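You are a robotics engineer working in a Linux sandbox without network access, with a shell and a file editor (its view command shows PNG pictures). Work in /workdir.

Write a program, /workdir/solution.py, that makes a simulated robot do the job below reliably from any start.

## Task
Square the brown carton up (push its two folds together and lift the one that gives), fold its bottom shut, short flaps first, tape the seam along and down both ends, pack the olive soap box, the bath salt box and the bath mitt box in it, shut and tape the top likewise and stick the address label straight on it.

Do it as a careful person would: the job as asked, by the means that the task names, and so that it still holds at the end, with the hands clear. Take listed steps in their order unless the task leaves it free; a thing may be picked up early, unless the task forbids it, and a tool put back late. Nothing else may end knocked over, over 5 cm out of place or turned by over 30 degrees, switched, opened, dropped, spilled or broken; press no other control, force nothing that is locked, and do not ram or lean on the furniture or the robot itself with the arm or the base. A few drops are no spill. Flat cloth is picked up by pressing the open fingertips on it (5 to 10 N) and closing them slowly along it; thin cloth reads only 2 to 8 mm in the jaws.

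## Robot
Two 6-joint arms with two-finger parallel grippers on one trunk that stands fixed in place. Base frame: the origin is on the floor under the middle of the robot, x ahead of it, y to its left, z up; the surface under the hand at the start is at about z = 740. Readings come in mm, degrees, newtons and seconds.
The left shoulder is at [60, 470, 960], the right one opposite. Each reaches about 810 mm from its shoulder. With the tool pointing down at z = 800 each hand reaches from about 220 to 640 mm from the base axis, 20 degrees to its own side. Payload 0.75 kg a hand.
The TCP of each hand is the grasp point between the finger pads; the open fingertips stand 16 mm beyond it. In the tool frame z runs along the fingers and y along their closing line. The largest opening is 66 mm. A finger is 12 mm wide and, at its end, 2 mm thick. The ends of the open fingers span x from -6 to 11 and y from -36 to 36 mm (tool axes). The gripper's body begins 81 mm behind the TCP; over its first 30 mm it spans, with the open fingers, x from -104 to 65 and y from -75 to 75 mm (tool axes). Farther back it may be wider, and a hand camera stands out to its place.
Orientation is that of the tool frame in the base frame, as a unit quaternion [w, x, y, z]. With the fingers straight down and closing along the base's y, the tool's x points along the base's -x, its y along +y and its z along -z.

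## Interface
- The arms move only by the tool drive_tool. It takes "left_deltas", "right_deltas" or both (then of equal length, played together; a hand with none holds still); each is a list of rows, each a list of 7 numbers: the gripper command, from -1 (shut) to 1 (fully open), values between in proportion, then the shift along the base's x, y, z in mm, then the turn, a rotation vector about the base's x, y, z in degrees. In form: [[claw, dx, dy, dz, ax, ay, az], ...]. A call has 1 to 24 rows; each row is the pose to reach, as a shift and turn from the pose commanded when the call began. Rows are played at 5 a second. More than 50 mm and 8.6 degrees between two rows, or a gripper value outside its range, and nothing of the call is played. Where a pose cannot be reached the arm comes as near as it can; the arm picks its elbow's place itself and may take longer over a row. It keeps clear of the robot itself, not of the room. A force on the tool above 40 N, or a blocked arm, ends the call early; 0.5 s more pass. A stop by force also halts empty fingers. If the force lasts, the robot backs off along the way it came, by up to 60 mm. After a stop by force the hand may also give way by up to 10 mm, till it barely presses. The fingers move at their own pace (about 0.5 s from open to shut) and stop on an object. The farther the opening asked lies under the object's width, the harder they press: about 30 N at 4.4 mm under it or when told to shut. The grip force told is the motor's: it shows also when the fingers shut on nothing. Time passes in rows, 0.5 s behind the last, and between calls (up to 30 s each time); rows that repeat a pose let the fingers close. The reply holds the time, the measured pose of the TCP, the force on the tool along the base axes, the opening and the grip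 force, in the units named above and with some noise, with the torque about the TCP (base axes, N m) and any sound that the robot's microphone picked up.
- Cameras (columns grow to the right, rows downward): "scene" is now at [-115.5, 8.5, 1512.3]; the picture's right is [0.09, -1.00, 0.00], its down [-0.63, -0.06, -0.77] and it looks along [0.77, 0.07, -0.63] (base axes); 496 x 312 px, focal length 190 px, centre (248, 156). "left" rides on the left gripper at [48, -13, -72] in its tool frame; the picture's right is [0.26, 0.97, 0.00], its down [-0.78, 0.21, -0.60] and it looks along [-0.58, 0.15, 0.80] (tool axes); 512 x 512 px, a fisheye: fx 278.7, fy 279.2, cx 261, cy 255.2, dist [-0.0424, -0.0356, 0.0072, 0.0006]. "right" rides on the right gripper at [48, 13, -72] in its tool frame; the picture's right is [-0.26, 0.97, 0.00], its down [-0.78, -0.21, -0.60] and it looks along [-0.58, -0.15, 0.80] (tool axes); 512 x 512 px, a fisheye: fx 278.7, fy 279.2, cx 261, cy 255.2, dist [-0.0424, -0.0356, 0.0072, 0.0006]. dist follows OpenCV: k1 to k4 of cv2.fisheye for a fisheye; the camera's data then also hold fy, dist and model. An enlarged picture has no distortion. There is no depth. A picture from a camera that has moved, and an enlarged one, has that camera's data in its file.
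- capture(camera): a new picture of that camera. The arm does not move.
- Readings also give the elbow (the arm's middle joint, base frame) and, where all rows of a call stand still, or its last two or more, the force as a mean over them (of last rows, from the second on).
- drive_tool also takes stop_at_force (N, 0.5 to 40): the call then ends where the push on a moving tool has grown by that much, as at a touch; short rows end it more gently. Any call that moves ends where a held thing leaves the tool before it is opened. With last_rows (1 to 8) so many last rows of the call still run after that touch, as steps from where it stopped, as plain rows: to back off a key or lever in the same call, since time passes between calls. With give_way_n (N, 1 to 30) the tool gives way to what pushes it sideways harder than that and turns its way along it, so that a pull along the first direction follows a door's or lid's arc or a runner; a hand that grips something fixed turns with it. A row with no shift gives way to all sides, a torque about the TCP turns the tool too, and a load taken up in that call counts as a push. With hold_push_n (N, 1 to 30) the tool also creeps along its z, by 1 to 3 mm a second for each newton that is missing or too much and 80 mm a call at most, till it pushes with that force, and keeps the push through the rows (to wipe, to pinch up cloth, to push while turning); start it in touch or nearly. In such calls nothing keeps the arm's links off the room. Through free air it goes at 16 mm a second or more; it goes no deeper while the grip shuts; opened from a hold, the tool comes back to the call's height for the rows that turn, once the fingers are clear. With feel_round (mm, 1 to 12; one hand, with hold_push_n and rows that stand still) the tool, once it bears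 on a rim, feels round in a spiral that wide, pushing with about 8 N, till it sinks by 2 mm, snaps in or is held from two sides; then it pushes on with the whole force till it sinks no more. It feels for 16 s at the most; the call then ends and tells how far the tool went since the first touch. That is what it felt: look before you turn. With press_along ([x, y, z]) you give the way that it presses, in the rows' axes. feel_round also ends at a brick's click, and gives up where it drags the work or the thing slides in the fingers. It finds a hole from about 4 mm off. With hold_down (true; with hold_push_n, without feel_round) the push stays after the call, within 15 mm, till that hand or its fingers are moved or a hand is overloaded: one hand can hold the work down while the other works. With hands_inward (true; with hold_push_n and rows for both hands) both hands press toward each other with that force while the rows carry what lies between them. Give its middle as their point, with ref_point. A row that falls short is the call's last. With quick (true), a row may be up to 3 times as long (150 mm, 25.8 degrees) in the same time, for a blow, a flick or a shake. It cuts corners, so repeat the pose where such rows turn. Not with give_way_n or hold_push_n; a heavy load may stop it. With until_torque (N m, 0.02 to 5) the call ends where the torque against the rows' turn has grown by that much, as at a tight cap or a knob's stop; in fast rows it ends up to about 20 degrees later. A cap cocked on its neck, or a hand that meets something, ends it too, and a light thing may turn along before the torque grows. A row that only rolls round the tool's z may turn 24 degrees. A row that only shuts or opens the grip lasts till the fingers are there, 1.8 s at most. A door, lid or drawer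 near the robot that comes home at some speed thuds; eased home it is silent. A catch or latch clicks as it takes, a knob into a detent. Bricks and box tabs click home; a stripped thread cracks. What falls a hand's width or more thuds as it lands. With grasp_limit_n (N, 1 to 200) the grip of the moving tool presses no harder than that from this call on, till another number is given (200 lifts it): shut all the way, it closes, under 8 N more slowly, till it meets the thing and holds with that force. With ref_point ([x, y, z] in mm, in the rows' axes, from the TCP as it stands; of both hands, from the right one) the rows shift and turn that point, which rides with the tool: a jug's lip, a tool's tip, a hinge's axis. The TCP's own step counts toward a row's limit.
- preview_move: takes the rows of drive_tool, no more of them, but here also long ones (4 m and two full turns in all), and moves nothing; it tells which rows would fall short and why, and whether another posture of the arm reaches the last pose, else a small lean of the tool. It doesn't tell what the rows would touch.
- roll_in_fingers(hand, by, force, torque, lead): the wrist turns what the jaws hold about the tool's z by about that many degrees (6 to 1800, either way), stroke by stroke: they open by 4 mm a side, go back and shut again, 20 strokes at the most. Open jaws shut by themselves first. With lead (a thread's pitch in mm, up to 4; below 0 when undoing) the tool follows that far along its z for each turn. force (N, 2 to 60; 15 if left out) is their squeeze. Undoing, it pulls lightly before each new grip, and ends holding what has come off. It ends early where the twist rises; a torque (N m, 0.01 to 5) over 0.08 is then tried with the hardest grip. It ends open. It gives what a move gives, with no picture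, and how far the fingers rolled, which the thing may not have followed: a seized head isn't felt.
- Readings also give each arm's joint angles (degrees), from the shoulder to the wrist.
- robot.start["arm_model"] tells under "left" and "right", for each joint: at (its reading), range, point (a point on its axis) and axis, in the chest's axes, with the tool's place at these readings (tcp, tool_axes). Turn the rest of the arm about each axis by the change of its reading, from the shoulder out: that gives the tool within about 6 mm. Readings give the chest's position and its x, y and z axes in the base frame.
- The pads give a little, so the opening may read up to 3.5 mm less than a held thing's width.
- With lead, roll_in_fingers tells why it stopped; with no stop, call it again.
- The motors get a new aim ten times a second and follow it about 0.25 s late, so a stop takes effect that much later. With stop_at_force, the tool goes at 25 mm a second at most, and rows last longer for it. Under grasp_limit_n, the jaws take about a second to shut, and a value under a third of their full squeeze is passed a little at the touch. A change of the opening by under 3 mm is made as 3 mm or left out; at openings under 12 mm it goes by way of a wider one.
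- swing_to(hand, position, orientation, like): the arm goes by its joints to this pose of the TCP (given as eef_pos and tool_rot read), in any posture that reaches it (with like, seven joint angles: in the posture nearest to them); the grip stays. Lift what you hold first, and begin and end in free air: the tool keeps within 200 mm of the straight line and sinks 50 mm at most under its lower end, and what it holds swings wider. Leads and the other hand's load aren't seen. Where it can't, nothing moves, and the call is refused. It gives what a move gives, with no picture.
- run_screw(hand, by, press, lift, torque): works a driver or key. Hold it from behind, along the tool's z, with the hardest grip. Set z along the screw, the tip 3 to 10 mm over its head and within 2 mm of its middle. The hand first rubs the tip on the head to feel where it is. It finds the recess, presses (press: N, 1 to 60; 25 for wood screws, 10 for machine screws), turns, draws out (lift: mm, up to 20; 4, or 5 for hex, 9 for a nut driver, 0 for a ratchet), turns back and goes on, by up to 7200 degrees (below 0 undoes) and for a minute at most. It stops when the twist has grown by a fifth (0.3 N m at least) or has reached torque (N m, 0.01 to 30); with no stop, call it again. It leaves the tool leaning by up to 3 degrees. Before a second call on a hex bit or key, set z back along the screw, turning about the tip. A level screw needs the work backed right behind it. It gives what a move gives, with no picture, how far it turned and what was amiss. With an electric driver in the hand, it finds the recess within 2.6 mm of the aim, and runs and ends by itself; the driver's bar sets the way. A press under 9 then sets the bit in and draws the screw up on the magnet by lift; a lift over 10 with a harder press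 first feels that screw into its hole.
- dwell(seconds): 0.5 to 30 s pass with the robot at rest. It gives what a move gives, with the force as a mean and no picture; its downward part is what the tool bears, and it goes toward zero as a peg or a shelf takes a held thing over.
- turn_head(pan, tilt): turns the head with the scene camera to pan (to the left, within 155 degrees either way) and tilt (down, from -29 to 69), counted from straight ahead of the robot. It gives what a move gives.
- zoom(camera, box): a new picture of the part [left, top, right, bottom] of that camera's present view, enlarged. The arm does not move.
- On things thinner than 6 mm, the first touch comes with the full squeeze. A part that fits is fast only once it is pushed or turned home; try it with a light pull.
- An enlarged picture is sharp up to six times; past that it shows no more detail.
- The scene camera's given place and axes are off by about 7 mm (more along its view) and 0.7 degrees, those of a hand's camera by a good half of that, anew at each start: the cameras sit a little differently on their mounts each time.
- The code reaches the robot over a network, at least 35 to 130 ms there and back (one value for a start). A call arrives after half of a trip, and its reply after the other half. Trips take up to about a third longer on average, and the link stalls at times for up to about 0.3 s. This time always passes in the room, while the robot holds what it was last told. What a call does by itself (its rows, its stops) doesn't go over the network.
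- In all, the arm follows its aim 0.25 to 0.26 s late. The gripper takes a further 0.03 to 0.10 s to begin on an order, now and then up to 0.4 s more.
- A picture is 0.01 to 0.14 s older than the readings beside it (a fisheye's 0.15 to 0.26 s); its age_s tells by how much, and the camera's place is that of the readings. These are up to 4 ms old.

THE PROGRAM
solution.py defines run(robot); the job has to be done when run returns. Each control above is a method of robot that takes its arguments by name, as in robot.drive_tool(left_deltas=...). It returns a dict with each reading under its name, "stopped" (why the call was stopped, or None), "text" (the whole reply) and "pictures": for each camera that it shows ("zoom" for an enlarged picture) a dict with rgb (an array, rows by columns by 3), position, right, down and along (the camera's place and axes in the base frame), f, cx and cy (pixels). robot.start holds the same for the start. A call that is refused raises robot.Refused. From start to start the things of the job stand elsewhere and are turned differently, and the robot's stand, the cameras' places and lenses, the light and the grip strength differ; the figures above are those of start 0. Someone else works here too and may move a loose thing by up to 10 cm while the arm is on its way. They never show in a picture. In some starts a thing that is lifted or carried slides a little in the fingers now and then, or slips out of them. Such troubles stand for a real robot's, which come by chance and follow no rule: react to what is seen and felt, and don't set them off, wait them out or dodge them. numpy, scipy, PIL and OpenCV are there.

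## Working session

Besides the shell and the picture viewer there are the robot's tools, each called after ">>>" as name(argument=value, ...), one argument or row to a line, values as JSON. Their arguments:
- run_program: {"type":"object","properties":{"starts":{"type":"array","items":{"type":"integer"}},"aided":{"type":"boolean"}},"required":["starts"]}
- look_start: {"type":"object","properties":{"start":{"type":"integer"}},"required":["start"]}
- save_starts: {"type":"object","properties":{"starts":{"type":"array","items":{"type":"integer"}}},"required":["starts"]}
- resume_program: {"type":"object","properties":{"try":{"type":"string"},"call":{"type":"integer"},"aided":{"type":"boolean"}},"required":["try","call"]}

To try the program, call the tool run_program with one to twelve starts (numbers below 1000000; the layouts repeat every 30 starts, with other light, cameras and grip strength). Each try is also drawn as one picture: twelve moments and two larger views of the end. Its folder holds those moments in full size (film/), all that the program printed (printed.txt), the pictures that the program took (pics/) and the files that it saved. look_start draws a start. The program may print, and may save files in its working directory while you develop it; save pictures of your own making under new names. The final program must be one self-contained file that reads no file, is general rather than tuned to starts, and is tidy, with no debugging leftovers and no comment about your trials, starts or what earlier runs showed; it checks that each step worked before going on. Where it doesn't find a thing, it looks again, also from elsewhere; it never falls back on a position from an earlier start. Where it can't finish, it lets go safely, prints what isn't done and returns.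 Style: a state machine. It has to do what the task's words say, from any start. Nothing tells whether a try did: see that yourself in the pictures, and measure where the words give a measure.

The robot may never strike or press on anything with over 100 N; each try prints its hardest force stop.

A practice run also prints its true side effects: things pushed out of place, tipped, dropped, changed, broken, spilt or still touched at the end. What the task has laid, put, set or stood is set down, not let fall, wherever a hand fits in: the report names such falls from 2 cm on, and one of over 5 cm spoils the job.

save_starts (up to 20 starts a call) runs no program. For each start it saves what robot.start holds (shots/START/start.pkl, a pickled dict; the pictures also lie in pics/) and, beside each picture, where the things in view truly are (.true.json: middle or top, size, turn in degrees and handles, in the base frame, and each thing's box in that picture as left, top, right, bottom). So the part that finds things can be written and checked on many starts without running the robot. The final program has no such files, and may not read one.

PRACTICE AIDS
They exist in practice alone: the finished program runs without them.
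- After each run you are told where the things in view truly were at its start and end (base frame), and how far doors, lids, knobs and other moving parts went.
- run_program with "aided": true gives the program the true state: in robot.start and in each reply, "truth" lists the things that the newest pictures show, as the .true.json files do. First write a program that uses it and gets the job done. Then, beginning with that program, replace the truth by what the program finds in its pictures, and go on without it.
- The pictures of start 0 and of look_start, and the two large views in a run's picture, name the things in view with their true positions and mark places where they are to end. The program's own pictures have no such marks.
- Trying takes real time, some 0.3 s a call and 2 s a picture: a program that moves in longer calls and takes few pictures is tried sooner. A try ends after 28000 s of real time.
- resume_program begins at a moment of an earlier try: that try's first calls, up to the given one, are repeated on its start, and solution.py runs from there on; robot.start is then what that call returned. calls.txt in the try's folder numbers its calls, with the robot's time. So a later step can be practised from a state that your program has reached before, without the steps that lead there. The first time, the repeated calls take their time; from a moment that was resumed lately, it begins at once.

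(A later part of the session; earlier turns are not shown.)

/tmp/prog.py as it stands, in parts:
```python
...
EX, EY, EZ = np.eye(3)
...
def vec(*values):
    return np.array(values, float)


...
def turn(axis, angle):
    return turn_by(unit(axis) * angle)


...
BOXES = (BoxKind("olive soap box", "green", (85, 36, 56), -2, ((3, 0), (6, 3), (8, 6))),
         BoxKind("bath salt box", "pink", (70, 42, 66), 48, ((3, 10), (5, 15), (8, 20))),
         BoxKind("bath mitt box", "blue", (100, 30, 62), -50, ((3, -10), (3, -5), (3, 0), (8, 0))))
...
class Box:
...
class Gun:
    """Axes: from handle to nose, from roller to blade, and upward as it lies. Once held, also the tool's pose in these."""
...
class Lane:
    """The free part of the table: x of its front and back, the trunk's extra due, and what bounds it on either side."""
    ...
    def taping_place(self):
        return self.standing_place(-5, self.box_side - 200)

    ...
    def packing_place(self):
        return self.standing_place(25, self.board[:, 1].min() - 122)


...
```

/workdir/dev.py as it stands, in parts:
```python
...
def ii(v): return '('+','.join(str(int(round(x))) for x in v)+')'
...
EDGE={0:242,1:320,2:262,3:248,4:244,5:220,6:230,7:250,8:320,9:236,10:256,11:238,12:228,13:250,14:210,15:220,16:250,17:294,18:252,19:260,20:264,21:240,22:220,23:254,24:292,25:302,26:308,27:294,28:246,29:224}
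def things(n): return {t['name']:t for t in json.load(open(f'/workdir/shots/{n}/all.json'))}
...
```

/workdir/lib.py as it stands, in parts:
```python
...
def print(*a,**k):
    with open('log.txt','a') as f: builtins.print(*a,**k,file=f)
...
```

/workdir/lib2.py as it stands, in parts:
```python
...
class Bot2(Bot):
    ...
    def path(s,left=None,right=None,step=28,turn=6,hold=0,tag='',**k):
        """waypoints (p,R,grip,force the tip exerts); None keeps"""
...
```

```bash
cd /workdir; sed -n 381,742p src/c_job.py
```

```text
        return "fold_far_flap"

    def fold_far_flap(self):
        """The right hand holds the carton by the shut flap while the left one pushes the last flap over."""
        rig, left, right = self.rig, self.left, self.right
        _, run, across = self.seam
        flap = self.flap_toward(across)
        rest = self.carton.flaps[flap]

        def pose(angle, sideways, shift):
            rot = rolled(tool_leaning(-across, np.interp(angle, (-50, 30), (78, 45)), sideways), -90)
            return self.on_flap(flap, angle, np.interp(angle, (0, 60), (60, 52)), rot, shift=shift * run)

        fold = choose(left, ([pose(angle, sideways, shift) for angle in (rest - 18, *np.linspace(rest, 89, 12))]
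                                      for shift in (-15, 10, 35) for sideways in (15, 25, 35)), beside=(right, [right.aim]))
        self.arrive(left, replace(fold[0], pos=fold[0].pos - 45 * fold[0].rot[:, 2]), 90)
        rig.go(left, fold[0])
        braced = [Aim(load=right.aim.load - wrench(0.5 * (aim.load[:3] @ across) * across)) for aim in fold]
        rig.move({left: fold[1:], right: braced[1:]}, step=6, pause=2)
        for force in (11, 15, 19):
            rig.go(left, tip_at(fold[-1].pos + TIP * fold[-1].rot[:, 2], fold[-1].rot, -force * EZ), pause=2)
            if left.lag[2] > -5:
                break
        note(self, "shut")
        rig.wait(8)
        rig.relax(left, right)
        rig.move({arm: Aim(arm.aim.pos + 25 * EZ - 70 * arm.aim.rot[:, 2]) for arm in rig.arms}, step=14)
        self.park(left, right)
        self.carton = self.eye.carton(self.carton.with_flaps(dict.fromkeys(self.long_flaps, 50.0)), *self.long_flaps)
        return "take_gun"

    # ------------------------------------------------------------ taping

    def take_gun(self):
        rig, right = self.rig, self.right
        self.gun = gun = self.eye.gun()
        self.roller_rise = 0.0
        grasp = tip_at(gun.origin + gun.axes @ GUN_GRASP, gun.axes @ tool(0, GUN_TILT, 180), grip=jaws(50))
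        self.arrive(right, replace(grasp, pos=grasp.pos - 55 * grasp.rot[:, 2]), 70)
        rig.settle(right, tolerance=1.5)
        seen = self.eye.gun()
        if norm(seen.origin - gun.origin) > 12:
            raise Trouble("the tape gun is not where it was")
        rig.go(right, grasp, step=10)
        rig.grip(right, SHUT)
        if not 16 < right.width < 26:
            raise Trouble("the tape gun's handle is not between the fingers")
        print("  grip", rig.robot.last)
        gun.hand_pos, gun.hand_rot = gun.axes.T @ (right.pos - gun.origin), gun.axes.T @ right.rot
        rig.go(right, *(gun.tipped(angle) for angle in np.linspace(5, 65, 7)), step=14, swivel=5)
        rig.go(right, gun.tipped(65, 25), self.gun_lifted(), step=20)
        rig.go(right, self.gun_ready())
        note_gun(self)
        return "hold_flaps"

    def gun_lifted(self):
        aim = self.gun.tipped(65, 110)
        homeward = unit((self.right.shoulder - aim.pos) * (1, 1, 0))
        return choose(self.right, ([replace(aim, pos=aim.pos + inward * homeward)] for inward in (0, 15, 30, 45)), easy=64)[0]

    def hold_flaps(self):
        """The left hand presses both long flaps flat, with a finger on each."""
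        rig, left = self.rig, self.left
        top, run, across = self.seam
        spot = top + 45 * run + 2 * across
        above, flat = choose(left, ([tip_at(spot + 75 * EZ, rot, grip=OPEN), tip_at(spot + 2 * EZ, rot, -12 * EZ)]
                                             for lean in (30, 24, 36) for roll in (0, 180)
                                             for rot in [rolled(tool_leaning(-run, lean, closing=across), roll)]))
        self.arrive(left, above, 50)
        rig.settle(left, tolerance=2)
        self.confirm_carton()
        rig.go(left, flat, step=9, pause=2)
        self.carton = self.eye.carton(self.carton.with_flaps(dict.fromkeys(self.long_flaps, 90.0)))
        return "tape_first_end"

    def roller_at(self, along, height, lean, onward=0.0, down=0.0):
        """Aim with the roller's axle along the seam from its first end and above it, pushing onward and down."""
        top, run, across = self.seam
        return self.gun.hanging(top + (along - SEAM / 2) * run + (height + self.roller_rise) * EZ - ROLLER_DRIFT * across, run, lean, onward * run - down * EZ)

    def gun_ready(self):
        return self.roller_at(-60, 25, 5)

    def tape_first_end(self):
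        """Press the tape on the end wall, roll it up the wall and lead it over the edge."""
        rig, right, at = self.rig, self.right, self.roller_at
        wall = -ROLLER_RADIUS
        rig.go(right, at(wall - 30, -TAPE_END, 3), step=12)
        rig.settle(right, tolerance=2)
        rig.go(right, at(wall, -TAPE_END, 3), at(wall, -TAPE_END, 3, 6), step=5, pause=2)
        rig.go(right, at(wall, -5, 3, 6), step=3)
        rig.go(right, at(wall, 4, 3, 2), at(wall + 4, ROLLER_RADIUS + 4, 0), at(9, ROLLER_RADIUS + 4, -3, 1),
               at(11, ROLLER_RADIUS, -3, 1, TAPE_PRESS), step=4.5, pause=2)
        self.roller_rise = float(np.clip(-right.lag[2], -8, 8))
        print("  rise", self.roller_rise)
        rig.go(right, at(11, ROLLER_RADIUS, -3, 1, TAPE_PRESS), at(85, ROLLER_RADIUS, -8, 1, TAPE_PRESS), step=4.5)
        note_gun(self)
        return "tape_seam"

    def tape_seam(self):
        """The left hand makes way and holds the carton from the side, while the roller runs on to the far edge."""
        rig, left, right, at = self.rig, self.left, self.right, self.roller_at
        top, run, across = self.seam
        rig.relax(left)
        rig.shift(left, 20 * EZ - 50 * left.aim.rot[:, 2], step=10)
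        spot = top + 52 * across - 5 * run
        above, flat = choose(left, ([tip_at(spot + 25 * EZ, rot, grip=OPEN), tip_at(spot + 3 * EZ, rot, -14 * EZ)]
                                             for lean in (60, 55, 50) for sideways in (0, 10, 20)
                                             for rot in [rolled(tool_leaning(-across, lean, sideways), 90)]))
        rig.go(left, Aim(left.aim.pos + 60 * across + 20 * run), replace(above, pos=above.pos + 40 * across), above)
        rig.go(left, flat, step=6, pause=1)
        rig.go(right, at(SEAM - 30, ROLLER_RADIUS, -8, 1, TAPE_PRESS), at(SEAM - 9, ROLLER_RADIUS, -8, 1, TAPE_PRESS - 1), step=4, pause=1)
        note_gun(self)
        return "tape_last_end"

    def tape_last_end(self):
        """Lead the tape over the edge and roll it down the end wall."""
        rig, right, at = self.rig, self.right, self.roller_at
        wall = SEAM + ROLLER_RADIUS
        route = choose(right, ([at(wall + 5, ROLLER_RADIUS, -5), at(wall + 20, 8, 30), at(wall + 24, -5, lean), at(wall + 24, -24, lean),
                                at(wall + 6, -24, lean), at(wall + 6, -24, lean, -7), at(wall + 6, -52, lean, -7)]
                               for lean in (67, 64, 61, 58)), easy=58)
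        rig.go(right, *route[:4], step=10, swivel=4)
        rig.go(right, *route[4:6], step=4, pause=2)
        rig.go(right, route[6], step=2.5, pause=1)
        note_gun(self)
        return "cut_tape"

    def cut_tape(self):
        rig, right, at = self.rig, self.right, self.roller_at
        wall = SEAM + ROLLER_RADIUS
        rig.go(right, at(wall + 28, -TAPE_END - 5, 54), at(wall + 45, -TAPE_END, 30), at(wall + 50, 60, 0), step=10)
        rig.go(right, at(SEAM - 60, 60, -20), self.gun_ready(), step=20)
        return "return_gun"

    def return_gun(self):
        rig, left, right, gun = self.rig, self.left, self.right, self.gun
        rig.relax(left)
        rig.shift(left, 40 * EZ - 50 * left.aim.rot[:, 2], step=14)
        rig.go(right, self.gun_lifted(), step=20)
        rig.go(right, gun.tipped(65, 25), gun.tipped(65), step=10)
        rig.go(right, *(gun.tipped(angle) for angle in np.linspace(60, 0, 7)), step=12, swivel=5)
        rig.relax(right)
        rig.grip(right, jaws(50))
        rig.shift(right, -60 * right.aim.rot[:, 2], step=14)
        rig.shift(right, 60 * EZ)
        self.park(left, right)
        self.carton = self.eye.carton(self.carton, *self.long_flaps)
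        return "turn_over" if self.end == BOTTOM else "take_label"

    # ------------------------------------------------------------ packing

    def turn_over(self):
        """Both hands squeeze the long walls near the open end, lift the carton and roll it over between them."""
        rig, carton = self.rig, self.carton
        _, run, across = self.seam
        start = carton.middle - SQUEEZE_OFFSET * EZ
        spot, direction = self.lane.turning_place()
        end = vec(spot[0], spot[1], TABLE + CARD + HEIGHT / 2 + SQUEEZE_OFFSET + 5)
        swing = wrap(direction - bearing(run), 180)

        def route(inward, roll):
            def pose(share, height, clear=0.0, force=SQUEEZE, dip=8):
                toward = turn(EZ, share * swing) @ inward
                rot = rolled(tool_along(cos(dip) * toward - sin(dip) * EZ, np.cross(EZ, toward)), (share - 0.5) * roll * (inward @ across))
                centre = np.append((start + share * (end - start))[:2], height)
                return tip_at(centre - toward * (WIDTH / 2 + CARD + clear), rot, force * toward, SHUT)

            high, low, steep = TABLE + 170, 13, 26
            return [pose(0, start[2] + 90, 28, 0, steep), pose(0, start[2], 18, 0, steep), pose(0, start[2], 0, 0, low),
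                    pose(0, start[2], dip=low), pose(0, start[2] + 20, dip=low),
                    *(pose(share, high) for share in np.linspace(0, 1, 16)), pose(1, end[2] + 14, dip=low),
                    pose(1, end[2], dip=low), pose(1, end[2], 0, 0, low), pose(1, end[2] + 5, 20, 0, steep),
                    pose(1, end[2] + 110, 28, 0, steep)]

        for roll in (180, -180):
            routes = {self.left: route(-across, roll), self.right: route(across, roll)}
            signs = {arm: [sign for sign in (1, -1) if arm.least_bend(aims, sign) > LEAST_BEND] for arm, aims in routes.items()}
            if all(signs.values()):
                break
        else:
            [why(arm, aims[:5]+aims[-6:], arm.solve(aims[0].pos, aims[0].rot, flex_sign=-1)) for arm, aims in routes.items()]
            raise Trouble("the carton cannot be turned over where it stands")
        for arm, aims in routes.items():
            rig.swing(arm, aims[0], signs[arm][0])
        self.confirm_carton()

        def part(first, last, **options):
            rig.move({arm: aims[first:last] for arm, aims in routes.items()}, **options)

        part(1, 2, step=16)
        rig.settle(*rig.arms, tolerance=2)
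        part(2, 4, step=5, pause=1)
        part(4, 6, step=10, swivel=3)
        note(self, "lifted")
        part(6, 13, step=14)
        note(self, "half")
        part(13, -4, step=14)
        note(self, "over")
        part(-4, -2, step=4, pause=1)
        part(-2, None, step=14)
        self.park(*rig.arms)
        self.end = TOP
        spin = turn(EZ, swing) @ turn(across, 180)
        middle = vec(spot[0], spot[1], TABLE + CARD + HEIGHT / 2)
        self.carton = self.eye.carton(replace(carton, origin=middle + spin @ (carton.origin - carton.middle), axes=spin @ carton.axes))
        return "draw_near"

    def draw_near(self):
        """Slide the open carton to where the left hand can reach straight down into it."""
        spot, direction = self.lane.packing_place()
        _, run, across = self.seam
        goal = self.carton.moved(spot, wrap(direction - bearing(run), 180))
        if norm(goal.middle - self.carton.middle) > 14 or norm(turn_between(self.carton.axes, goal.axes)) > 6:
            self.carry_by_flap(self.flap_toward(across), goal, 2)
            self.park(self.left)
            self.carton = self.eye.carton(goal)
        return "pack"

    def pack(self):
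        """Take the next box by its top, so that the hand need not go down between the flaps, and set it in."""
        rig, left = self.rig, self.left
        box = self.eye.box(BOXES[len(self.packed)])
        top, run, across = self.seam
        length, thickness, height = box.kind.size
        outward = unit((box.top - left.shoulder) * (1, 1, 0))
        along = heading(box.yaw) * np.sign(heading(box.yaw) @ outward)
        spot = box.top - GRIP_DEPTH * EZ + (length - 55) / 3 * along

        def pitched(direction, pitch, bank, away):
            return turn(direction, bank * np.sign(np.cross(EZ, direction) @ away)) @ tool(bearing(direction), pitch)

        above, grasp = choose(left, ([tip_at(spot + 45 * EZ, rot, grip=OPEN), tip_at(spot, rot)]
                                     for pitch, bank in PICK_TILTS for rot in [pitched(along, pitch, bank, outward)]))
        self.arrive(left, above, 60)
        if norm(self.eye.box(box.kind).top - box.top) > 9:
            raise Trouble(f"the {box.kind.name} is not where it was")
        rig.go(left, grasp, step=10)
        rig.settle(left, tolerance=2)
        rig.grip(left, SHUT, grasp_limit_n=BOX_SQUEEZE)
        if not thickness - 5 < left.width < thickness + 4:
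            raise Trouble(f"the {box.kind.name} is not between the fingers")

        def over_slot(z, aside, pitch, bank):
            point = self.carton.middle - box.kind.slot * run - aside * across
            return tip_at(np.append(point[:2], z), pitched(-across, pitch, bank, -run), 1.5 * EZ)

        rim, floor = top[2] + FLAP, TABLE + 2 * CARD + height - GRIP_DEPTH
        high, = choose(left, ([over_slot(rim + height + 2, 16 - pitch / 2, pitch, bank)] for pitch, bank in CARRY_TILTS))
        low, = choose(left, ([over_slot(rim - 68, 20, pitch, bank)] for pitch, bank in box.kind.tilts), easy=50)
        beside = replace(high, pos=high.pos + 150 * across)
        rig.go(left, tip_at(spot + 20 * EZ, grasp.rot, 1.5 * EZ), step=8)
        lifted = tip_at(spot + 85 * EZ - 25 * outward, grasp.rot, 1.5 * EZ)
        midway = (lifted.pos + beside.pos) / 2 + 25 * EZ
        rig.go(left, lifted, Aim(midway, tool(bearing(midway - left.shoulder), 20)), beside, high, step=22)
        rig.go(left, low, step=10, swivel=3)
        rig.settle(left, tolerance=2)
        while left.aim.pos[2] + TIP > floor - 5 and left.lag[2] > -6:
            rig.shift(left, -7 * EZ, step=3.5)
        note_box(self, box)
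        rig.relax(left)
        rig.grip(left, jaws(thickness + 12), grasp_limit_n=200)
        rig.go(left, *(replace(aim, load=NO_LOAD) for aim in (low, high, beside)), step=16, swivel=4)
        note_box(self, box)
        self.packed.append(box.kind)
        self.park(left)
        self.carton = self.eye.carton(self.carton)
        return "pack" if len(self.packed) < len(BOXES) else "fold_short_flaps"

    # ------------------------------------------------------------ labelling

    def label_place(self):
        """Where the label belongs: on the near flap, along the seam."""
        top, run, across = self.seam
        return Label(top - (WIDTH / 4 + 1) * across + np.clip(top[0] - 380, -28, 28) * run, -run)

    def take_label(self):
        """Pinch the end that stands out from the feeder and draw the label off."""
        rig, right = self.rig, self.right
        label, place = self.eye.label(), self.label_place()

        def taking(grasp):
            pinch, back = label.pinched(grasp), -label.along
            return [Aim(pinch.pos + 28 * back + 6 * EZ, pinch.rot, jaws(22), NO_LOAD), Aim(pinch.pos),
                    Aim(pinch.pos + 30 * back + 10 * EZ), Aim(pinch.pos + 72 * back + 45 * EZ), Aim(pinch.pos + 62 * back + 110 * EZ)]

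        def laying(grasp):
            laid = place.pinched(grasp)
            return [replace(laid, pos=laid.pos + 90 * EZ), laid, Aim(laid.pos - 25 * place.along + 8 * EZ)]

        def easiest(route, aside, roll):
            options = [((pitch, aside, roll), sign) for pitch in LABEL_PITCHES for sign in (1, -1)]
            return max(((min(right.least_bend(route(grasp), sign), EASY_BEND), grasp, sign) for grasp, sign in options), key=lambda o: o[0])

        (bend, grasp, sign), (bend_laid, self.label_grasp, self.label_sign) = max(
            ((easiest(taking, aside, roll), easiest(laying, aside, roll)) for aside in LABEL_ASIDES for roll in (90, -90)),
            key=lambda plan: min(plan[0][0], plan[1][0]))
        if min(bend, bend_laid) < LEAST_BEND:
            raise Trouble("the label is out of reach")
        before, pinch, *off, high = taking(grasp)
        print(grasp, sign, self.label_grasp, self.label_sign)
        rig.swing(right, replace(before, pos=before.pos + 70 * EZ), sign)
        rig.go(right, before)
        rig.settle(right, tolerance=1.5)
        rig.go(right, pinch, step=8)
        rig.settle(right, tolerance=1.5)
        note_label(self)
        rig.grip(right, SHUT)
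        note_label(self)
        rig.go(right, *off, step=6)
        note_label(self)
        rig.go(right, high, step=16)
        note_label(self)
        return "lay_label"

    def lay_label(self):
        rig, left, right = self.rig, self.left, self.right
        top, run, across = self.seam
        place = self.label_place()
        laid = place.pinched(self.label_grasp)
        rig.swing(right, replace(laid, pos=laid.pos + 90 * EZ), self.label_sign)
        rig.settle(right, tolerance=1.5)
        note_label(self)
        rig.go(right, Aim(laid.pos + 45 * EZ + 8 * place.along), step=8)
        note_label(self)
        rig.go(right, Aim(laid.pos + 25 * EZ + 3 * place.along), Aim(laid.pos + 6 * EZ), step=4)
        note_label(self)
        return "press_label"

    def press_label(self):
        """The left hand pins the far end while the right one lets go."""
        rig, left, right = self.rig, self.left, self.right
        top, run, across = self.seam
        place = self.label_place()
        spot = place.middle + 22 * place.along + 8 * across
        above, on = choose(left, ([tip_at(spot + 40 * EZ, rot, grip=jaws(24)), tip_at(spot + 2 * EZ, rot, -6 * EZ)]
                                  for lean in (45, 35, 52) for sideways in (0, -10, 10, -20)
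                                  for rot in [tool_leaning(-across, lean, sideways, closing=run)]), beside=(right, [right.aim]))
        self.arrive(left, above, 50)
        rig.go(left, on, step=6, pause=1)
        note_label(self)
        rig.grip(right, jaws(10))
        rig.shift(right, -25 * place.along + 3 * EZ, step=3)
        note_label(self)
        rig.shift(right, 70 * EZ)
        rig.go(left, replace(above, load=NO_LOAD))
        self.park(left)
        return "smooth_label"

    def smooth_label(self):
        rig, right = self.rig, self.right
        place = self.label_place()
        spots = [place.middle + along * place.along for along in (-36, -12, 12, 36)]
        closing = np.cross(EZ, place.along)
        dabs = choose(right, ([tip_at(spot + height * EZ, rot, -force * EZ, jaws(30)) for spot in spots for height, force in ((14, 0), (1, 7), (14, 0))]
                              for tilt, roll in ((0, 0), (0, 180), (6, 0)) for rot in [rolled(tool_leaning(closing, tilt), roll)]))
        self.arrive(right, dabs[0], 60)
        rig.go(right, *dabs, step=7)
        self.withdraw(right, 50, 30)
        self.park(right)
        note_label(self)
        return None
```

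```bash
cd /workdir; cat dev.py; cat tools/dry2.py; cat tools/dryall.sh; cat tools/ed.py; cat tools/rec.py; cat tools/last.sh; ls runs | tail -20
```

```text
"""dev harness: builds the program from src/, logs, saves the job at each state, resumes"""
import sys,os,glob,pickle,types,builtins,traceback,re,json
import numpy as np
np.set_printoptions(precision=1,suppress=True,linewidth=200)
def source(): return ''.join(open(f).read() for f in sorted(glob.glob('/workdir/src/[a-z]_*.py')))
if not os.path.exists('/tmp/prog.py') or open('/tmp/prog.py').read()!=source(): open('/tmp/prog.py','w').write(source())
M=types.ModuleType('prog'); sys.modules['prog']=M
exec(compile(source(),'/tmp/prog.py','exec'),M.__dict__)
from prog import *
def log(*a,**k):
    with open('log.txt','a') as f: builtins.print(*a,file=f,**k)
M.print=log
def ii(v): return '('+','.join(str(int(round(x))) for x in v)+')'
class Tap:
    live=None
    def __init__(s,robot): Tap.live=robot; s.n=0; s.truth={}; s.loud=False; s.rig=None; s.note(robot.start)
    @property
    def start(s): return Tap.live.start
    @property
    def Refused(s): return Tap.live.Refused
    def note(s,r):
        for t in r.get('truth') or []: s.truth[t['name']]=dict(t,call=s.n)
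    def __getattr__(s,name):
        if name.startswith('__'): raise AttributeError(name)
        def f(**k):
            r=getattr(Tap.live,name)(**k); s.n+=1; s.note(r); s.last={k:v for k,v in r.items() if k.endswith("force")}
            x=' | '.join(l[:200] for l in r['text'].split('\n') if l and not l.startswith(('stops so far','time_s','left_','right_','chest','head pan','left joints allow','right joints allow')))
            if name in('drive_tool','swing_to','dwell') and (s.loud or x):
                o=f'[{s.n}] {name[:5]}'
                for a in s.rig.arms:
                    if a.side+'_deltas' in k or k.get('hand')==a.side:
                        p=np.array(r[a.side+'_eef_pos']); o+=f" {a.side[0].upper()} p{ii(p)} e{np.round(p-a.aim.pos,1)} F{ii(r[a.side+'_force'])} w{r[a.side+'_width']:.1f}"
                log(o,x)
            return r
        return f
NAMES={FRONT:'front',RIGHT_WALL:'right',BACK:'back',LEFT_WALL:'left'}
def true_carton(tap,prior):
    T={k[13:]:t for k,t in tap.truth.items() if k.startswith('brown carton') and t['call']==tap.n}
    c=replace(prior,flaps=dict(prior.flaps))
    for w in ('left wall','right wall'):
        if w in T: c.shear=T[w]['now']
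    if 'back wall' in T: c.shear=180-T['back wall']['now']
    obs=[]
    for w,n in NAMES.items():
        k=n+' wall' if w else ''
        if k in T: obs.append((w,None,np.array(T[k]['centre'],float)))
        for e,m in ((BOTTOM,'bottom'),(TOP,'top')):
            t=T.get(f'{n} {m} flap')
            if t: c.flaps[w,e]=t['now']; obs.append((w,e,np.array(t['centre'],float)))
    def mk(x): return replace(c,origin=prior.origin+x[:3],axes=turn_by(x[3:])@prior.axes)
    def res(x):
        d=mk(x); o=[x*1e-3]
        for w,e,p in obs:
            if e is None: m,a,n=d.wall_frame(w); o.append(m+n*CARD/2-p)
            else: h,a,out,n=d.flap_frame((w,e)); o.append(h+out*FLAP/2+n*CARD/2-p)
        return np.concatenate(o)
    r=least_squares(res,np.zeros(6),loss='soft_l1',f_scale=1.5); d=mk(r.x); d.err=np.abs(r.fun).max(); d.seen=len(obs); return d
def show(c): return f"mid{ii(c.middle)} u{bearing(c.axes[:,0]):.0f} uz={np.degrees(np.arcsin(c.axes[2,0])):.0f} vz={np.degrees(np.arcsin(np.clip(c.axes[2,1],-1,1))):.0f} th={c.shear:.0f} B{ii([c.flaps[w,BOTTOM] for w in range(4)])} T{ii([c.flaps[w,TOP] for w in range(4)])}"
REC=[]
def keep(**k):
    with open('rec.pkl','ab') as f: pickle.dump(k,f)
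def cur(tap,name):
    t=tap.truth.get(name); return t if t and t['call']==tap.n else None
class Watch(Eye):
    """the real eye, compared with the truth where there is one"""
    def zoom(s,point,half):
        c,rgb=Eye.zoom(s,point,half); s.lastpic=dict(call=s.robot.n,camera=c,rgb=rgb,error=s.error,col=s.table_colour,truth=[t for t in s.robot.truth.values() if t['call']==s.robot.n]); return c,rgb
    def keep(s,kind,**k): keep(kind=kind,**s.lastpic,**k)
    def __getstate__(s): return {k:v for k,v in s.__dict__.items() if k!='lastpic'}
    def calibrate(s):
        r=Eye.calibrate(s); log('  calib',r,s.error,*[a.offset for a in s.rig.arms],[round(a.true_state(rd,a.offset)[0][2]+16*a.true_state(rd,a.offset)[1][2,2]-z,1) for a,rd,z in s.touches]); return r
    def versus(s,c,tag):
        t=true_carton(s.robot,c); f=cur(s.robot,'brown carton'); o=''
        if t.seen>2: o=f" ERR{ii(c.middle-t.middle)} yaw{wrap(bearing(c.axes[:,0])-bearing(t.axes[:,0])):.0f} th{c.shear-t.shear:.0f} {({k:round(c.flaps[k]-t.flaps[k]) for k in c.flaps if abs(c.flaps[k]-t.flaps[k])>6}) or ''}"
        elif f: o=f" err{ii(c.point(0,0,-CARD/2)-f['centre'])} yaw{wrap(bearing(c.axes[:,0])-f['yaw'],180):.0f} tilt{f['tilt']}"
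        log(f'  {tag}[{s.robot.n}]',show(c),o); return t
    def flat_carton(s): c=Eye.flat_carton(s); s.versus(c,'flat'); s.keep('flat',found=c); return c
    def carton(s,prior,*flaps):
        try: c=Eye.carton(s,prior,*flaps)
        except Trouble: s.keep('carton',prior=prior,flaps=flaps,found=None); raise
        s.versus(c,'look'); s.keep('carton',prior=prior,flaps=flaps,found=c); return c
    def off(s,name,pos,yaw,found):
        t=cur(s.robot,name); s.keep(name,found=found)
        log(f'  {name[-8:]}[{s.robot.n}]',ii(pos[:2]),round(yaw),t and f"err{ii((pos-t['centre'])[:2])} {wrap(yaw-t['yaw'],180):.0f}"); return found
    def gun(s): g=Eye.gun(s); return s.off('red tape gun',g.origin,bearing(g.axes[:,0]),g)
    def box(s,k): b=Eye.box(s,k); return s.off(k.name,b.top,b.yaw,b)
    def label(s): l=Eye.label(s); return s.off('address label',l.middle,bearing(l.along)-90,l)
    def lane(s): l=Eye.lane(s); log('  lane',l.front,l.back); return l
def note(job,tag):
    e=job.eye; e.zoom(job.carton.middle,300); t=true_carton(e.robot,job.carton); e.keep('note',tag=tag,state=job.state,prior=job.carton,true=t)
    if t.seen>2: log(f'  {tag}[{e.robot.n}]',show(t))
def note_gun(job):
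    g,a,e=job.gun,job.right,job.eye; G=a.rot@g.hand_rot.T; o=a.pos-G@g.hand_pos
    e.zoom(o+G@vec(60,-20,0),250); t=cur(e.robot,'red tape gun'); e.keep('held gun',state=job.state,origin=o,axes=G,gun=replace(g),pos=a.pos,rot=a.rot,carton=job.carton)
    top,run,across=job.seam; d=o+G@ROLLER-top+103.5*run
    log(f"  roller[{e.robot.n}] u,w,z",ii([d@run,d@across,d[2]]),f'lean {np.degrees(np.arcsin(-G[:,0]@run)):.0f} rips {job.rig.rips}',t and f"true-believed in gun axes{ii(G.T@(vec(*t['centre'])-o))} tilt {t.get('tilt')} w{a.width:.1f}")
def note_box(job,box):
    e=job.eye; e.zoom(job.carton.middle+40*EZ,200); t=cur(e.robot,box.kind.name); top,run,across=job.seam; e.keep('packed',box=box,carton=job.carton)
    if t: d=vec(*t['centre'])-job.carton.middle; log(f'  box[{e.robot.n}] slot,w',ii([-d@run,d@across]),t['foot_top_z'],'yaw',round(wrap(t['yaw']-bearing(across),180)),'tilt',t['tilt'])
def note_label(job):
    a,e=job.right,job.eye; e.zoom(a.tip+30*a.rot[:,2] if a.pos[1]>-600 or a.pos[2]<1000 else job.carton.middle+50*EZ,180); t=cur(e.robot,'address label'); e.keep('held label',state=job.state,pos=a.pos,rot=a.rot,carton=job.carton)
    p=job.label_place()
    if t: log(f'  label[{e.robot.n}]',ii(t['centre']),'yaw',t['yaw'],'tilt',t['tilt'],t['foot_top_z'],'tip',ii(a.tip),'w',a.width,'place',ii(p.middle),round(bearing(p.along)-90))
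M.note,M.note_gun,M.note_box,M.note_label=note,note_gun,note_box,note_label
EDGE={0:242,1:320,2:262,3:248,4:244,5:220,6:230,7:250,8:320,9:236,10:256,11:238,12:228,13:250,14:210,15:220,16:250,17:294,18:252,19:260,20:264,21:240,22:220,23:254,24:292,25:302,26:308,27:294,28:246,29:224}
def things(n): return {t['name']:t for t in json.load(open(f'/workdir/shots/{n}/all.json'))}
def layout(gun): return min(range(30),key=lambda n:norm(vec(*things(n)['red tape gun']['centre'])-gun))
def go(robot,resume=None,until=None,loud=(),first=None,eye=Watch,fresh=0):
    """resume=(run prefix,call); stops before state until"""
    if resume:
        Tap.live=robot; job=pickle.load(open(f'/workdir/runs/{resume[0]}/state{resume[1]}.pkl','rb')); tap=job.rig.robot
        if first: job.state=first
    else:
        saves={}; tap=Tap(robot); job=Job(tap); job.eye=eye(job.rig); tap.rig=job.rig
    fails=0
    while True:
        pickle.dump(job,open(f'state{tap.n}.pkl','wb')); log(f'== {job.state} @{tap.n}')
        if job.state is None or job.state==until: break
        tap.loud=job.state in loud or loud=='all'
        try: job.step()
        except Exception as e:
            log('!!',repr(e),[f'{f.name}:{f.lineno}' for f in traceback.extract_tb(e.__traceback__)][2:])
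            fails+=1
            if 'not where it was' not in str(e) or fails>3: break
            job.rig.relax(*job.rig.arms); job.rig.move({a:Aim(a.aim.pos+40*EZ) for a in job.rig.arms})
            if job.state!='hold_flaps': job.park(*job.rig.arms)
    return job
def why(arm,aims,near=None,beside=None):
    lo,hi=M.JOINT_LOW,M.JOINT_HIGH; M.JOINT_LOW,M.JOINT_HIGH=lo-999,hi+999; last=arm.aim
    for a in aims:
        last=a.after(last); q=arm.solve(last.pos,last.rot,near); near=q if q is not None else near
        log('  ',arm.side[0],ii(last.pos),None if q is None else ii(q),f'gap {trunk_gap(last):.0f}',q is not None and f'{trunk_gap(arm.as_read(q)):.0f}',q is not None and beside and [(round(hand_gap(last,o)),round(hand_gap(arm.as_read(q),beside[0].as_read(beside[0].solve(o.pos,o.rot))))) for o in beside[1]])
    M.JOINT_LOW,M.JOINT_HIGH=lo,hi
M.why=why
"""kinematic dry run of the src/ program over starts: dry2.py start.. (U=state to stop at, V=1 to print the log)"""
import sys,os,pickle,glob,json; sys.path.insert(0,'/workdir')
import tempfile; os.chdir(tempfile.mkdtemp())
from dev import *
import dev
class Fake:
    class Refused(Exception): pass
    def __init__(s,st): s.start=st; s.rig=None
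    def __getattr__(s,n):
        def f(**k):
            for key in ('left_deltas','right_deltas'):
                p=np.zeros(7)
                for r in k.get(key,[]):
                    if norm(np.array(r[1:4])-p[1:4])>50 or norm(turn_between(turn_by(p[4:]),turn_by(r[4:])))>8.6: log('!! ROW TOO LONG',key,np.round(np.array(r)-p,1))
                    p=np.array(r)
            r=dict(s.start,text='',stopped=None,truth=[]); r['pictures']=dict(s.start['pictures'],zoom=s.start['pictures']['scene']); return r
        return f
orig=Arm.read; cur=[]
def read(a,reply):
    if a.aim is None: return orig(a,reply)
    a.pos,a.rot,a.joints=a.aim.pos,a.aim.rot,a.planned; a.width=(a.aim.grip+1)*33 if a.aim.grip>-1 else (20 if a.side=='right' and a.pos[1]<-150 and a.pos[2]<800 else 3.0)
    if cur and cur[0].state=='pack' and a.aim.grip==-1: a.width=BOXES[min(len(cur[0].packed),2)].size[1]-1
    a.reading=(*a.as_sent(a.planned),a.planned-a.offset)
    a.worst=min(getattr(a,'worst',99),np.minimum(a.planned-JOINT_LOW,JOINT_HIGH-a.planned).min())
Arm.read=read
def td(j,arm,point,rot,table=0): j.rig.go(arm,tip_at(point,rot)); return point[2]
Job.touch_down=td
class DryEye(Eye):
    def carton(s,prior,*f): return prior
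    def face(s,p): pass
    def sight_hand(s,a): pass
    def calibrate(s):
        if not s.error.any():
            s.error+=1; r=np.random.default_rng(st_no+1000*int(os.environ.get('SEED',0)))
            for a in s.rig.arms: a.offset=r.normal(size=6)*OFFSET_SPREAD*float(os.environ.get('OFF',0))
        return [20,20]
    def flat_carton(s):
        T=s.robot.truth; yaw=T['brown carton inside']['yaw']; c=vec(*T['brown carton back wall']['centre'])-140*heading(yaw); return Carton(vec(*c[:2],TABLE+CARD),turn(EZ,yaw))
    def gun(s): t=s.robot.truth['red tape gun']; return Gun(vec(*t['centre']),turn(EZ,t['yaw']))
    def box(s,kind): t=s.robot.truth[kind.name]; return Box(kind,vec(*t['centre'][:2],t['foot_top_z'][1]),t['yaw'])
    def label(s): t=s.robot.truth['address label']; return Label(vec(*t['centre']),heading(t['yaw']+90))
    def lane(s): return Lane(EDGE[st_no],{5:545,11:595}.get(st_no,EDGE[st_no]+425),s.rig.left.read_short(WORK_MIDDLE),s.gun(),[s.box(k) for k in BOXES])
Tap.last=None
M.note=M.note_box=M.note_label=M.note_gun=lambda *a:None
def grid(x,y,z): return np.array([(a,b,c) for a in x for b in y for c in z],float)
L=np.linspace
def hand_points(arm,aim):
    h=(aim.grip+1)*16.5 if aim.grip>-1 else 0; sg=arm.sign
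    P=[grid((-6-t*20,6+t*24),(-h-2-t*32,-h,h,h+2+t*32),(-97*t,)) for t in L(0,1,7)]
    P+=[grid(L(-28,28,3),L(-66,66,7),(-97,-135)),grid(L(-104,-55,3),(-22,0,22),(-97,-145)),grid((38,65),(0,26*sg),(-80,-105)),grid((-35,0,35),(-35,0,35),(-160,-190,-216))]
    return aim.pos+(np.vstack(P)+(0,0,TIP))@aim.rot.T
GUNP=np.vstack([[ROLL+52.5*heading(a)+z*EZ for a in range(0,360,20) for z in(-26,26)],grid(L(-153,-35,5),(-29,-7),(-15,15)),grid((125,150),(-63,-25),(-29,26))])
def boxdist(P,c,size,yaw):
    q=np.abs((P-c)@turn(EZ,yaw))-np.asarray(size)/2; return np.min(np.linalg.norm(np.maximum(q,0),axis=1)+np.minimum(q.max(1),0))
def obstacles(j):
    T=j.rig.robot.truth; o={}
    for k in BOXES:
        if k not in j.packed: t=T[k.name]; o[k.name[-8:-4]]=lambda P,t=t:boxdist(P,vec(*t['centre']),t['size'],t['yaw'])
    g=T['red tape gun']; G=turn(EZ,g['yaw']); gc=vec(*g['centre'])
    def gun(P):
        Q=(P-gc)@G; r=np.maximum(np.hypot(*(Q-ROLL)[:,:2].T)-52.5,np.abs(Q[:,2])-29).min()
        return min(r,boxdist(Q,vec(-94,-18,0),(118,22,30),0),boxdist(Q,vec(120,-35,0),(60,56,58),0))
    o['gun']=gun; l=T['address label']; o['feed']=lambda P:boxdist(P,vec(*l['centre'][:2],777)+38*heading(l['yaw']+90),(120,118,75),l['yaw'])
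    f=[t for k,t in T.items() if t.get('size',[0])[0]==420]; f=f[0] if f else dict(centre=(j.lane.back+96 if j.lane else 800,0,0),yaw=-90,size=(900,))
    def leaf(P):
        Q=(P-vec(*f['centre'][:2],740))@turn(EZ,f['yaw']+90); return np.maximum.reduce([(-96+Q[:,2]*0.364-Q[:,0])*0.94,np.abs(Q[:,1])-f['size'][0]/2,Q[:,2]-265]).min()
    o['leaf']=leaf; return o
def check(tag,P,skip=()):
    for k,f in obstacles(cur[0]).items():
        if k not in skip:
            key=tag+'>'+k; d=f(P); low[key]=min(low.get(key,999),d)
            if d<6 and os.environ.get('V'): log('   near',key,round(d),'tip',ii(P[:4].mean(0)),'pt',ii(min(P,key=lambda p:f(p[None]))))
def carton_points(c):
    P=[]
    for w in range(4):
        m,a,n=c.wall_frame(w); P+=[m+a*i+c.axes[:,1]*k+n*CARD for i in L(-.5,.5,9) for k in L(-48,48,4)]
        for e in (BOTTOM,TOP):
            h,a,o,n=c.flap_frame((w,e)); P+=[h+a*i+o*k+n*CARD for i in L(-.5,.5,9) for k in (35,70)]
    return np.array(P)
adv=Arm.advance; low={}
def advance(a,aim,q=None):
    r=adv(a,aim,q); k=a.side[0]; low[k]=min(low.get(k,999),a.planned[2]); low['gap']=min(low.get('gap',999),trunk_gap(aim))
    if cur:
        j=cur[0]; held=k=='r' and j.gun is not None and ('tape' in j.state or 'gun' in j.state)
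        P=hand_points(a,aim); check(k,P,['gun']*held+['feed']*(j.state=='take_label')+([BOXES[min(len(j.packed),2)].name[-8:-4]] if j.state=='pack' else []))
        low[k+'>table']=min(low.get(k+'>table',999),P[28+28:,2].min()-740)
        o=j.left if k=='r' else j.right; low['hands']=min(low.get('hands',999),np.linalg.norm(P[:,None]-hand_points(o,o.aim),axis=2).min())
        if held and j.gun.hand_pos is not None and aim.grip==-1:
            G=aim.rot@j.gun.hand_rot.T; Q=aim.pos+(GUNP-j.gun.hand_pos)@G.T; check('G',Q,['gun'])
            if 'gun' in j.state: low['G>carton']=min(low.get('G>carton',999),np.linalg.norm(Q[:,None]-j.cp,axis=2).min())
        if 'gun' in j.state and k=='r': low['r>carton']=min(low.get('r>carton',999),np.linalg.norm(P[:,None]-j.cp,axis=2).min())
    return r
Arm.advance=advance
stp=Job.step
def step(j):
    cur[:]=[j]; low.clear(); name=j.state; j.cp=carton_points(j.carton) if j.carton else None; stp(j)
    if name not in('survey','calibrate'): check('C',carton_points(j.carton))
    if name=='square': check('C',carton_points(replace(j.carton,shear=135)))
    bad=[f'{k}{v:.0f}' for k,v in low.items() if v<(7.5 if k=='gap' else 10 if len(k)>1 else 55 if k=='r' and ('gun' in name or 'tape' in name) else 48)]
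    if bad: log('!!',name,*bad)
Job.step=step
ch=M.choose
def choose(arm,routes,**k):
    routes=list(routes)
    try: return ch(arm,routes,**k)
    except Trouble:
        log('offset',arm.offset)
        for r in routes[:int(os.environ.get('NR',8))]:
            why(arm,r[:1]+r[1:][-int(os.environ.get("NL",2)):],beside=k.get('beside'))
        raise
M.choose=choose
for st_no in map(int,sys.argv[1:]):
    open('log.txt','w').close()
    st=pickle.load(open(f'/workdir/shots/{st_no}/start.pkl','rb')); st['truth']=json.load(open(f'/workdir/shots/{st_no}/all.json'))
    job=go(Fake(st),eye=DryEye,until=os.environ.get('U'))
    Z=open('log.txt').read().strip().split('\n')
    if os.environ.get('V'): print('\n'.join(Z))
    else: print(st_no,[l for l in Z if l.startswith('==')][-1],*[l[2:200]+';' for l in Z if l.startswith('!!')][:12])
#!/bin/bash
cd /workdir; OMP_NUM_THREADS=1 python3 tools/dry2.py $(seq 0 14) > /tmp/d1 & OMP_NUM_THREADS=1 python3 tools/dry2.py $(seq 15 29) > /tmp/d2; wait; cat /tmp/d1 /tmp/d2 | sed 's/== None @[0-9]*//' | cut -c1-260
def sub(f,*pairs):
    f='/workdir/'+f; s=open(f).read()
    for a,b in pairs:
        if isinstance(a,tuple): i=s.index(a[0]); s=s[:i]+b+s[s.index(a[1],i):]; continue
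        assert s.count(a)==1,(s.count(a),a)
        s=s.replace(a,b)
    open(f,'w').write(s)
"""rec.py: load records of a run"""
import sys,pickle,glob; sys.path.insert(0,'/workdir')
from dev import *
import builtins; print=builtins.print
def recs(run):
    o=[]
    with open(f'/workdir/runs/{run}/rec.pkl','rb') as f:
        while True:
            try: o.append(pickle.load(f))
            except EOFError: return o
def pic(r): return Picture(r['camera'].corrected(r['error']),r['rgb'],r['col'])
def sheet(ims,cols,out='/workdir/v/a.png',scale=1):
    ims=[cv2.resize(np.ascontiguousarray(i),None,fx=scale,fy=scale,interpolation=cv2.INTER_AREA if scale<1 else cv2.INTER_CUBIC) for i in ims]
    h,w=max(i.shape[0] for i in ims),max(i.shape[1] for i in ims); ims=[np.pad(i,((0,h-i.shape[0]),(0,w-i.shape[1]),(0,0))) for i in ims]
    while len(ims)%cols: ims.append(ims[0]*0)
    cv2.imwrite(out,np.vstack([np.hstack(ims[i:i+cols]) for i in range(0,len(ims),cols)])[...,::-1])
def tag(im,t): im=np.ascontiguousarray(im).copy(); cv2.putText(im,str(t),(4,16),0,0.55,(255,255,0),2); return im
def draw(im,cam,faces,col=(0,255,0)):
    for f in faces: cv2.polylines(im,[np.round(16*cam.project(f)).astype(np.int32)],True,col,1,cv2.LINE_AA,4)
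    return im
#!/bin/bash
# last.sh cols scale [pattern] : print log + montage of newest run
R=$(ls -dt runs/*/ | head -1); R=${R%/}; rm -f v/a.png
echo $R; cut -c1-${W:-220} $R/log.txt | tail -${N:-60}
F=$(ls $R/pics/*.png 2>/dev/null| grep -v '/000_' | grep -E "${3:-zoom|left|right}")
[ -n "$F" ] && python3 tools/mont.py v/a.png ${1:-3} ${2:-1} $F
066_start3
067_start3
068_start3
069_start3
070_start3
071_start11
071_start16
071_start22
071_start24
071_start3
071_start5
071_start8
072_start1
072_start12
072_start16
072_start3
072_start4
072_start9
073_start12
074_start9
```

```bash
cd /workdir; for n in 3; do OFF=1 V=1 NR=6 U=draw_near python3 tools/dry2.py $n | tail -26; done; OFF=1 V=1 NR=2 NL=7 U=cut_tape python3 tools/dry2.py 14 | tail -18
```

```text
== cut_tape @158
== return_gun @161
== turn_over @172
   l (418,95,926) (26,39,79,-115,-81,153) gap 255 269 None
   l (413,87,836) (27,49,79,-112,-76,144) gap 228 247 None
   l (405,72,833) (27,55,77,-101,-83,138) gap 223 242 None
   l (405,72,833) (27,55,77,-101,-83,138) gap 223 242 None
   l (405,72,853) (27,53,78,-102,-83,139) gap 225 242 None
   l (413,80,912) (26,41,93,-90,-79,-43) gap 176 188 None
   l (413,80,843) (27,48,92,-92,-75,-48) gap 154 167 None
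   l (413,80,829) (27,50,91,-92,-75,-50) gap 151 165 None
   l (413,80,829) (27,50,91,-92,-75,-50) gap 151 165 None
   l (418,98,838) (26,43,93,-104,-66,-41) gap 162 174 None
   l (421,105,943) (25,30,92,-109,-71,-27) gap 216 225 None
   r (302,-105,926) (53,4,140,-13,-28,99) gap 82 66 None
   r (307,-97,836) (53,24,138,-8,-46,93) gap 47 20 None
   r (315,-82,833) (54,35,136,-7,-67,91) gap 30 12 None
   r (315,-82,833) (54,35,136,-7,-67,91) gap 30 12 None
   r (315,-82,853) (54,30,137,-7,-64,92) gap 41 24 None
   r (357,-90,912) (40,23,131,-37,-61,-75) gap 84 61 None
   r (357,-90,843) (40,34,129,-36,-63,-80) gap 41 12 None
   r (357,-90,829) (40,37,128,-35,-64,-81) gap 35 3 None
   r (357,-90,829) (40,37,128,-35,-64,-81) gap 35 3 None
   r (352,-108,838) (40,26,131,-42,-46,-73) gap 49 24 None
   r (349,-115,943) (39,6,131,-62,-34,-48) gap 136 115 None
!! Trouble('the carton cannot be turned over where it stands') ['step:1166', 'turn_over:1670']
== slide_flat @35
== raise_flap @35
== open_carton @51
!! open_carton r>gun9
== make_room @69
== square @79
== stand_up @96
== fold_short_flaps @106
== fold_near_flap @115
== fold_far_flap @121
== take_gun @132
  grip {'left_force': [0.1, -0.1, -0.7], 'left_finger_force': 0.1, 'right_force': [-0.1, -0.6, -0.3], 'right_finger_force': 0.1}
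== hold_flaps @139
== tape_first_end @142
  rise -0.0
== tape_seam @147
== tape_last_end @154
== cut_tape @158
```

```bash
cd /workdir; cat > /tmp/pl.py <<'E'
import sys; sys.path.insert(0,'/workdir')
from dev import *
import builtins
for n in range(30):
    T=things(n); t=T['red tape gun']; g=Gun(vec(*t['centre']),turn(EZ,t['yaw']))
    bs=[Box(k,vec(*T[k.name]['centre'][:2],T[k.name]['foot_top_z'][1]),T[k.name]['yaw']) for k in BOXES]
    l=Lane(EDGE[n],EDGE[n]+425,0,g,bs); s,h=l.taping_place(); p,hp=l.packing_place()
    builtins.print(n,'edge',EDGE[n],'gun',ii(g.origin[:2]),round(t['yaw']),'side',round(l.gun_side),'box',round(l.box_side),ii(np.mean([b.top for b in bs],0)[:2]),'tape',ii(s[:2]),round(h),'pack',ii(p[:2]),round(hp))
E
python3 /tmp/pl.py
```

```text
0 edge 242 gun (424,-161) 1 side -100 box 440 (463,530) tape (360,31) 152 pack (360,31) 152
1 edge 320 gun (531,-242) -1 side -182 box 317 (592,427) tape (406,-28) 150 pack (406,2) 150
2 edge 262 gun (479,-286) -3 side -227 box 242 (396,314) tape (360,-5) 150 pack (360,25) 152
3 edge 248 gun (432,-338) -8 side -282 box 220 (443,312) tape (360,-5) 150 pack (360,25) 152
4 edge 244 gun (483,-173) 3 side -111 box 381 (494,481) tape (360,19) 151 pack (360,25) 152
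5 edge 220 gun (424,-241) 3 side -179 box 271 (359,382) tape (360,-5) 150 pack (360,25) 152
6 edge 230 gun (420,-310) 0 side -250 box 262 (453,363) tape (360,-5) 150 pack (360,25) 152
7 edge 250 gun (497,-172) -4 side -114 box 397 (431,484) tape (360,20) 151 pack (360,25) 152
8 edge 320 gun (489,-354) -11 side -300 box 154 (489,242) tape (406,-46) 150 pack (406,-2) 150
9 edge 236 gun (433,-336) -14 side -284 box 165 (522,265) tape (360,-35) 150 pack (360,18) 151
10 edge 256 gun (425,-163) -2 side -104 box 472 (473,535) tape (360,29) 152 pack (360,29) 152
11 edge 238 gun (432,-284) 5 side -220 box 194 (491,288) tape (360,-6) 150 pack (360,25) 152
12 edge 228 gun (446,-283) -7 side -227 box 214 (494,308) tape (360,-5) 150 pack (360,25) 152
13 edge 250 gun (443,-224) 3 side -162 box 296 (511,396) tape (360,-5) 150 pack (360,25) 152
14 edge 210 gun (426,-241) 10 side -175 box 247 (374,340) tape (360,-5) 150 pack (360,25) 152
15 edge 220 gun (432,-284) -8 side -228 box 237 (368,334) tape (360,-5) 150 pack (360,25) 152
16 edge 250 gun (441,-326) -11 side -272 box 223 (432,322) tape (360,-5) 150 pack (360,25) 152
17 edge 294 gun (496,-234) -4 side -176 box 288 (611,399) tape (380,-15) 150 pack (380,15) 151
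18 edge 252 gun (464,-197) -2 side -138 box 262 (541,363) tape (360,-5) 150 pack (360,25) 152
19 edge 260 gun (464,-230) 2 side -168 box 372 (433,472) tape (360,-5) 150 pack (360,25) 152
20 edge 264 gun (465,-269) 1 side -208 box 244 (501,344) tape (360,-5) 150 pack (360,25) 152
21 edge 240 gun (447,-149) -4 side -91 box 469 (430,542) tape (360,43) 153 pack (360,43) 153
22 edge 220 gun (445,-190) 8 side -125 box 350 (448,443) tape (360,2) 150 pack (360,25) 152
23 edge 254 gun (429,-237) 4 side -174 box 250 (506,347) tape (360,-5) 150 pack (360,25) 152
24 edge 292 gun (494,-141) 7 side -76 box 381 (570,459) tape (378,51) 153 pack (378,51) 153
25 edge 302 gun (538,-379) -3 side -320 box 174 (501,253) tape (388,-26) 150 pack (388,-6) 150
26 edge 308 gun (527,-228) 0 side -168 box 271 (572,380) tape (394,-22) 150 pack (394,8) 150
27 edge 294 gun (512,-141) 10 side -75 box 378 (474,479) tape (380,51) 153 pack (380,51) 153
28 edge 246 gun (454,-230) 7 side -165 box 320 (521,387) tape (360,-5) 150 pack (360,25) 152
29 edge 224 gun (427,-205) 12 side -137 box 282 (426,370) tape (360,-5) 150 pack (360,25) 152
```

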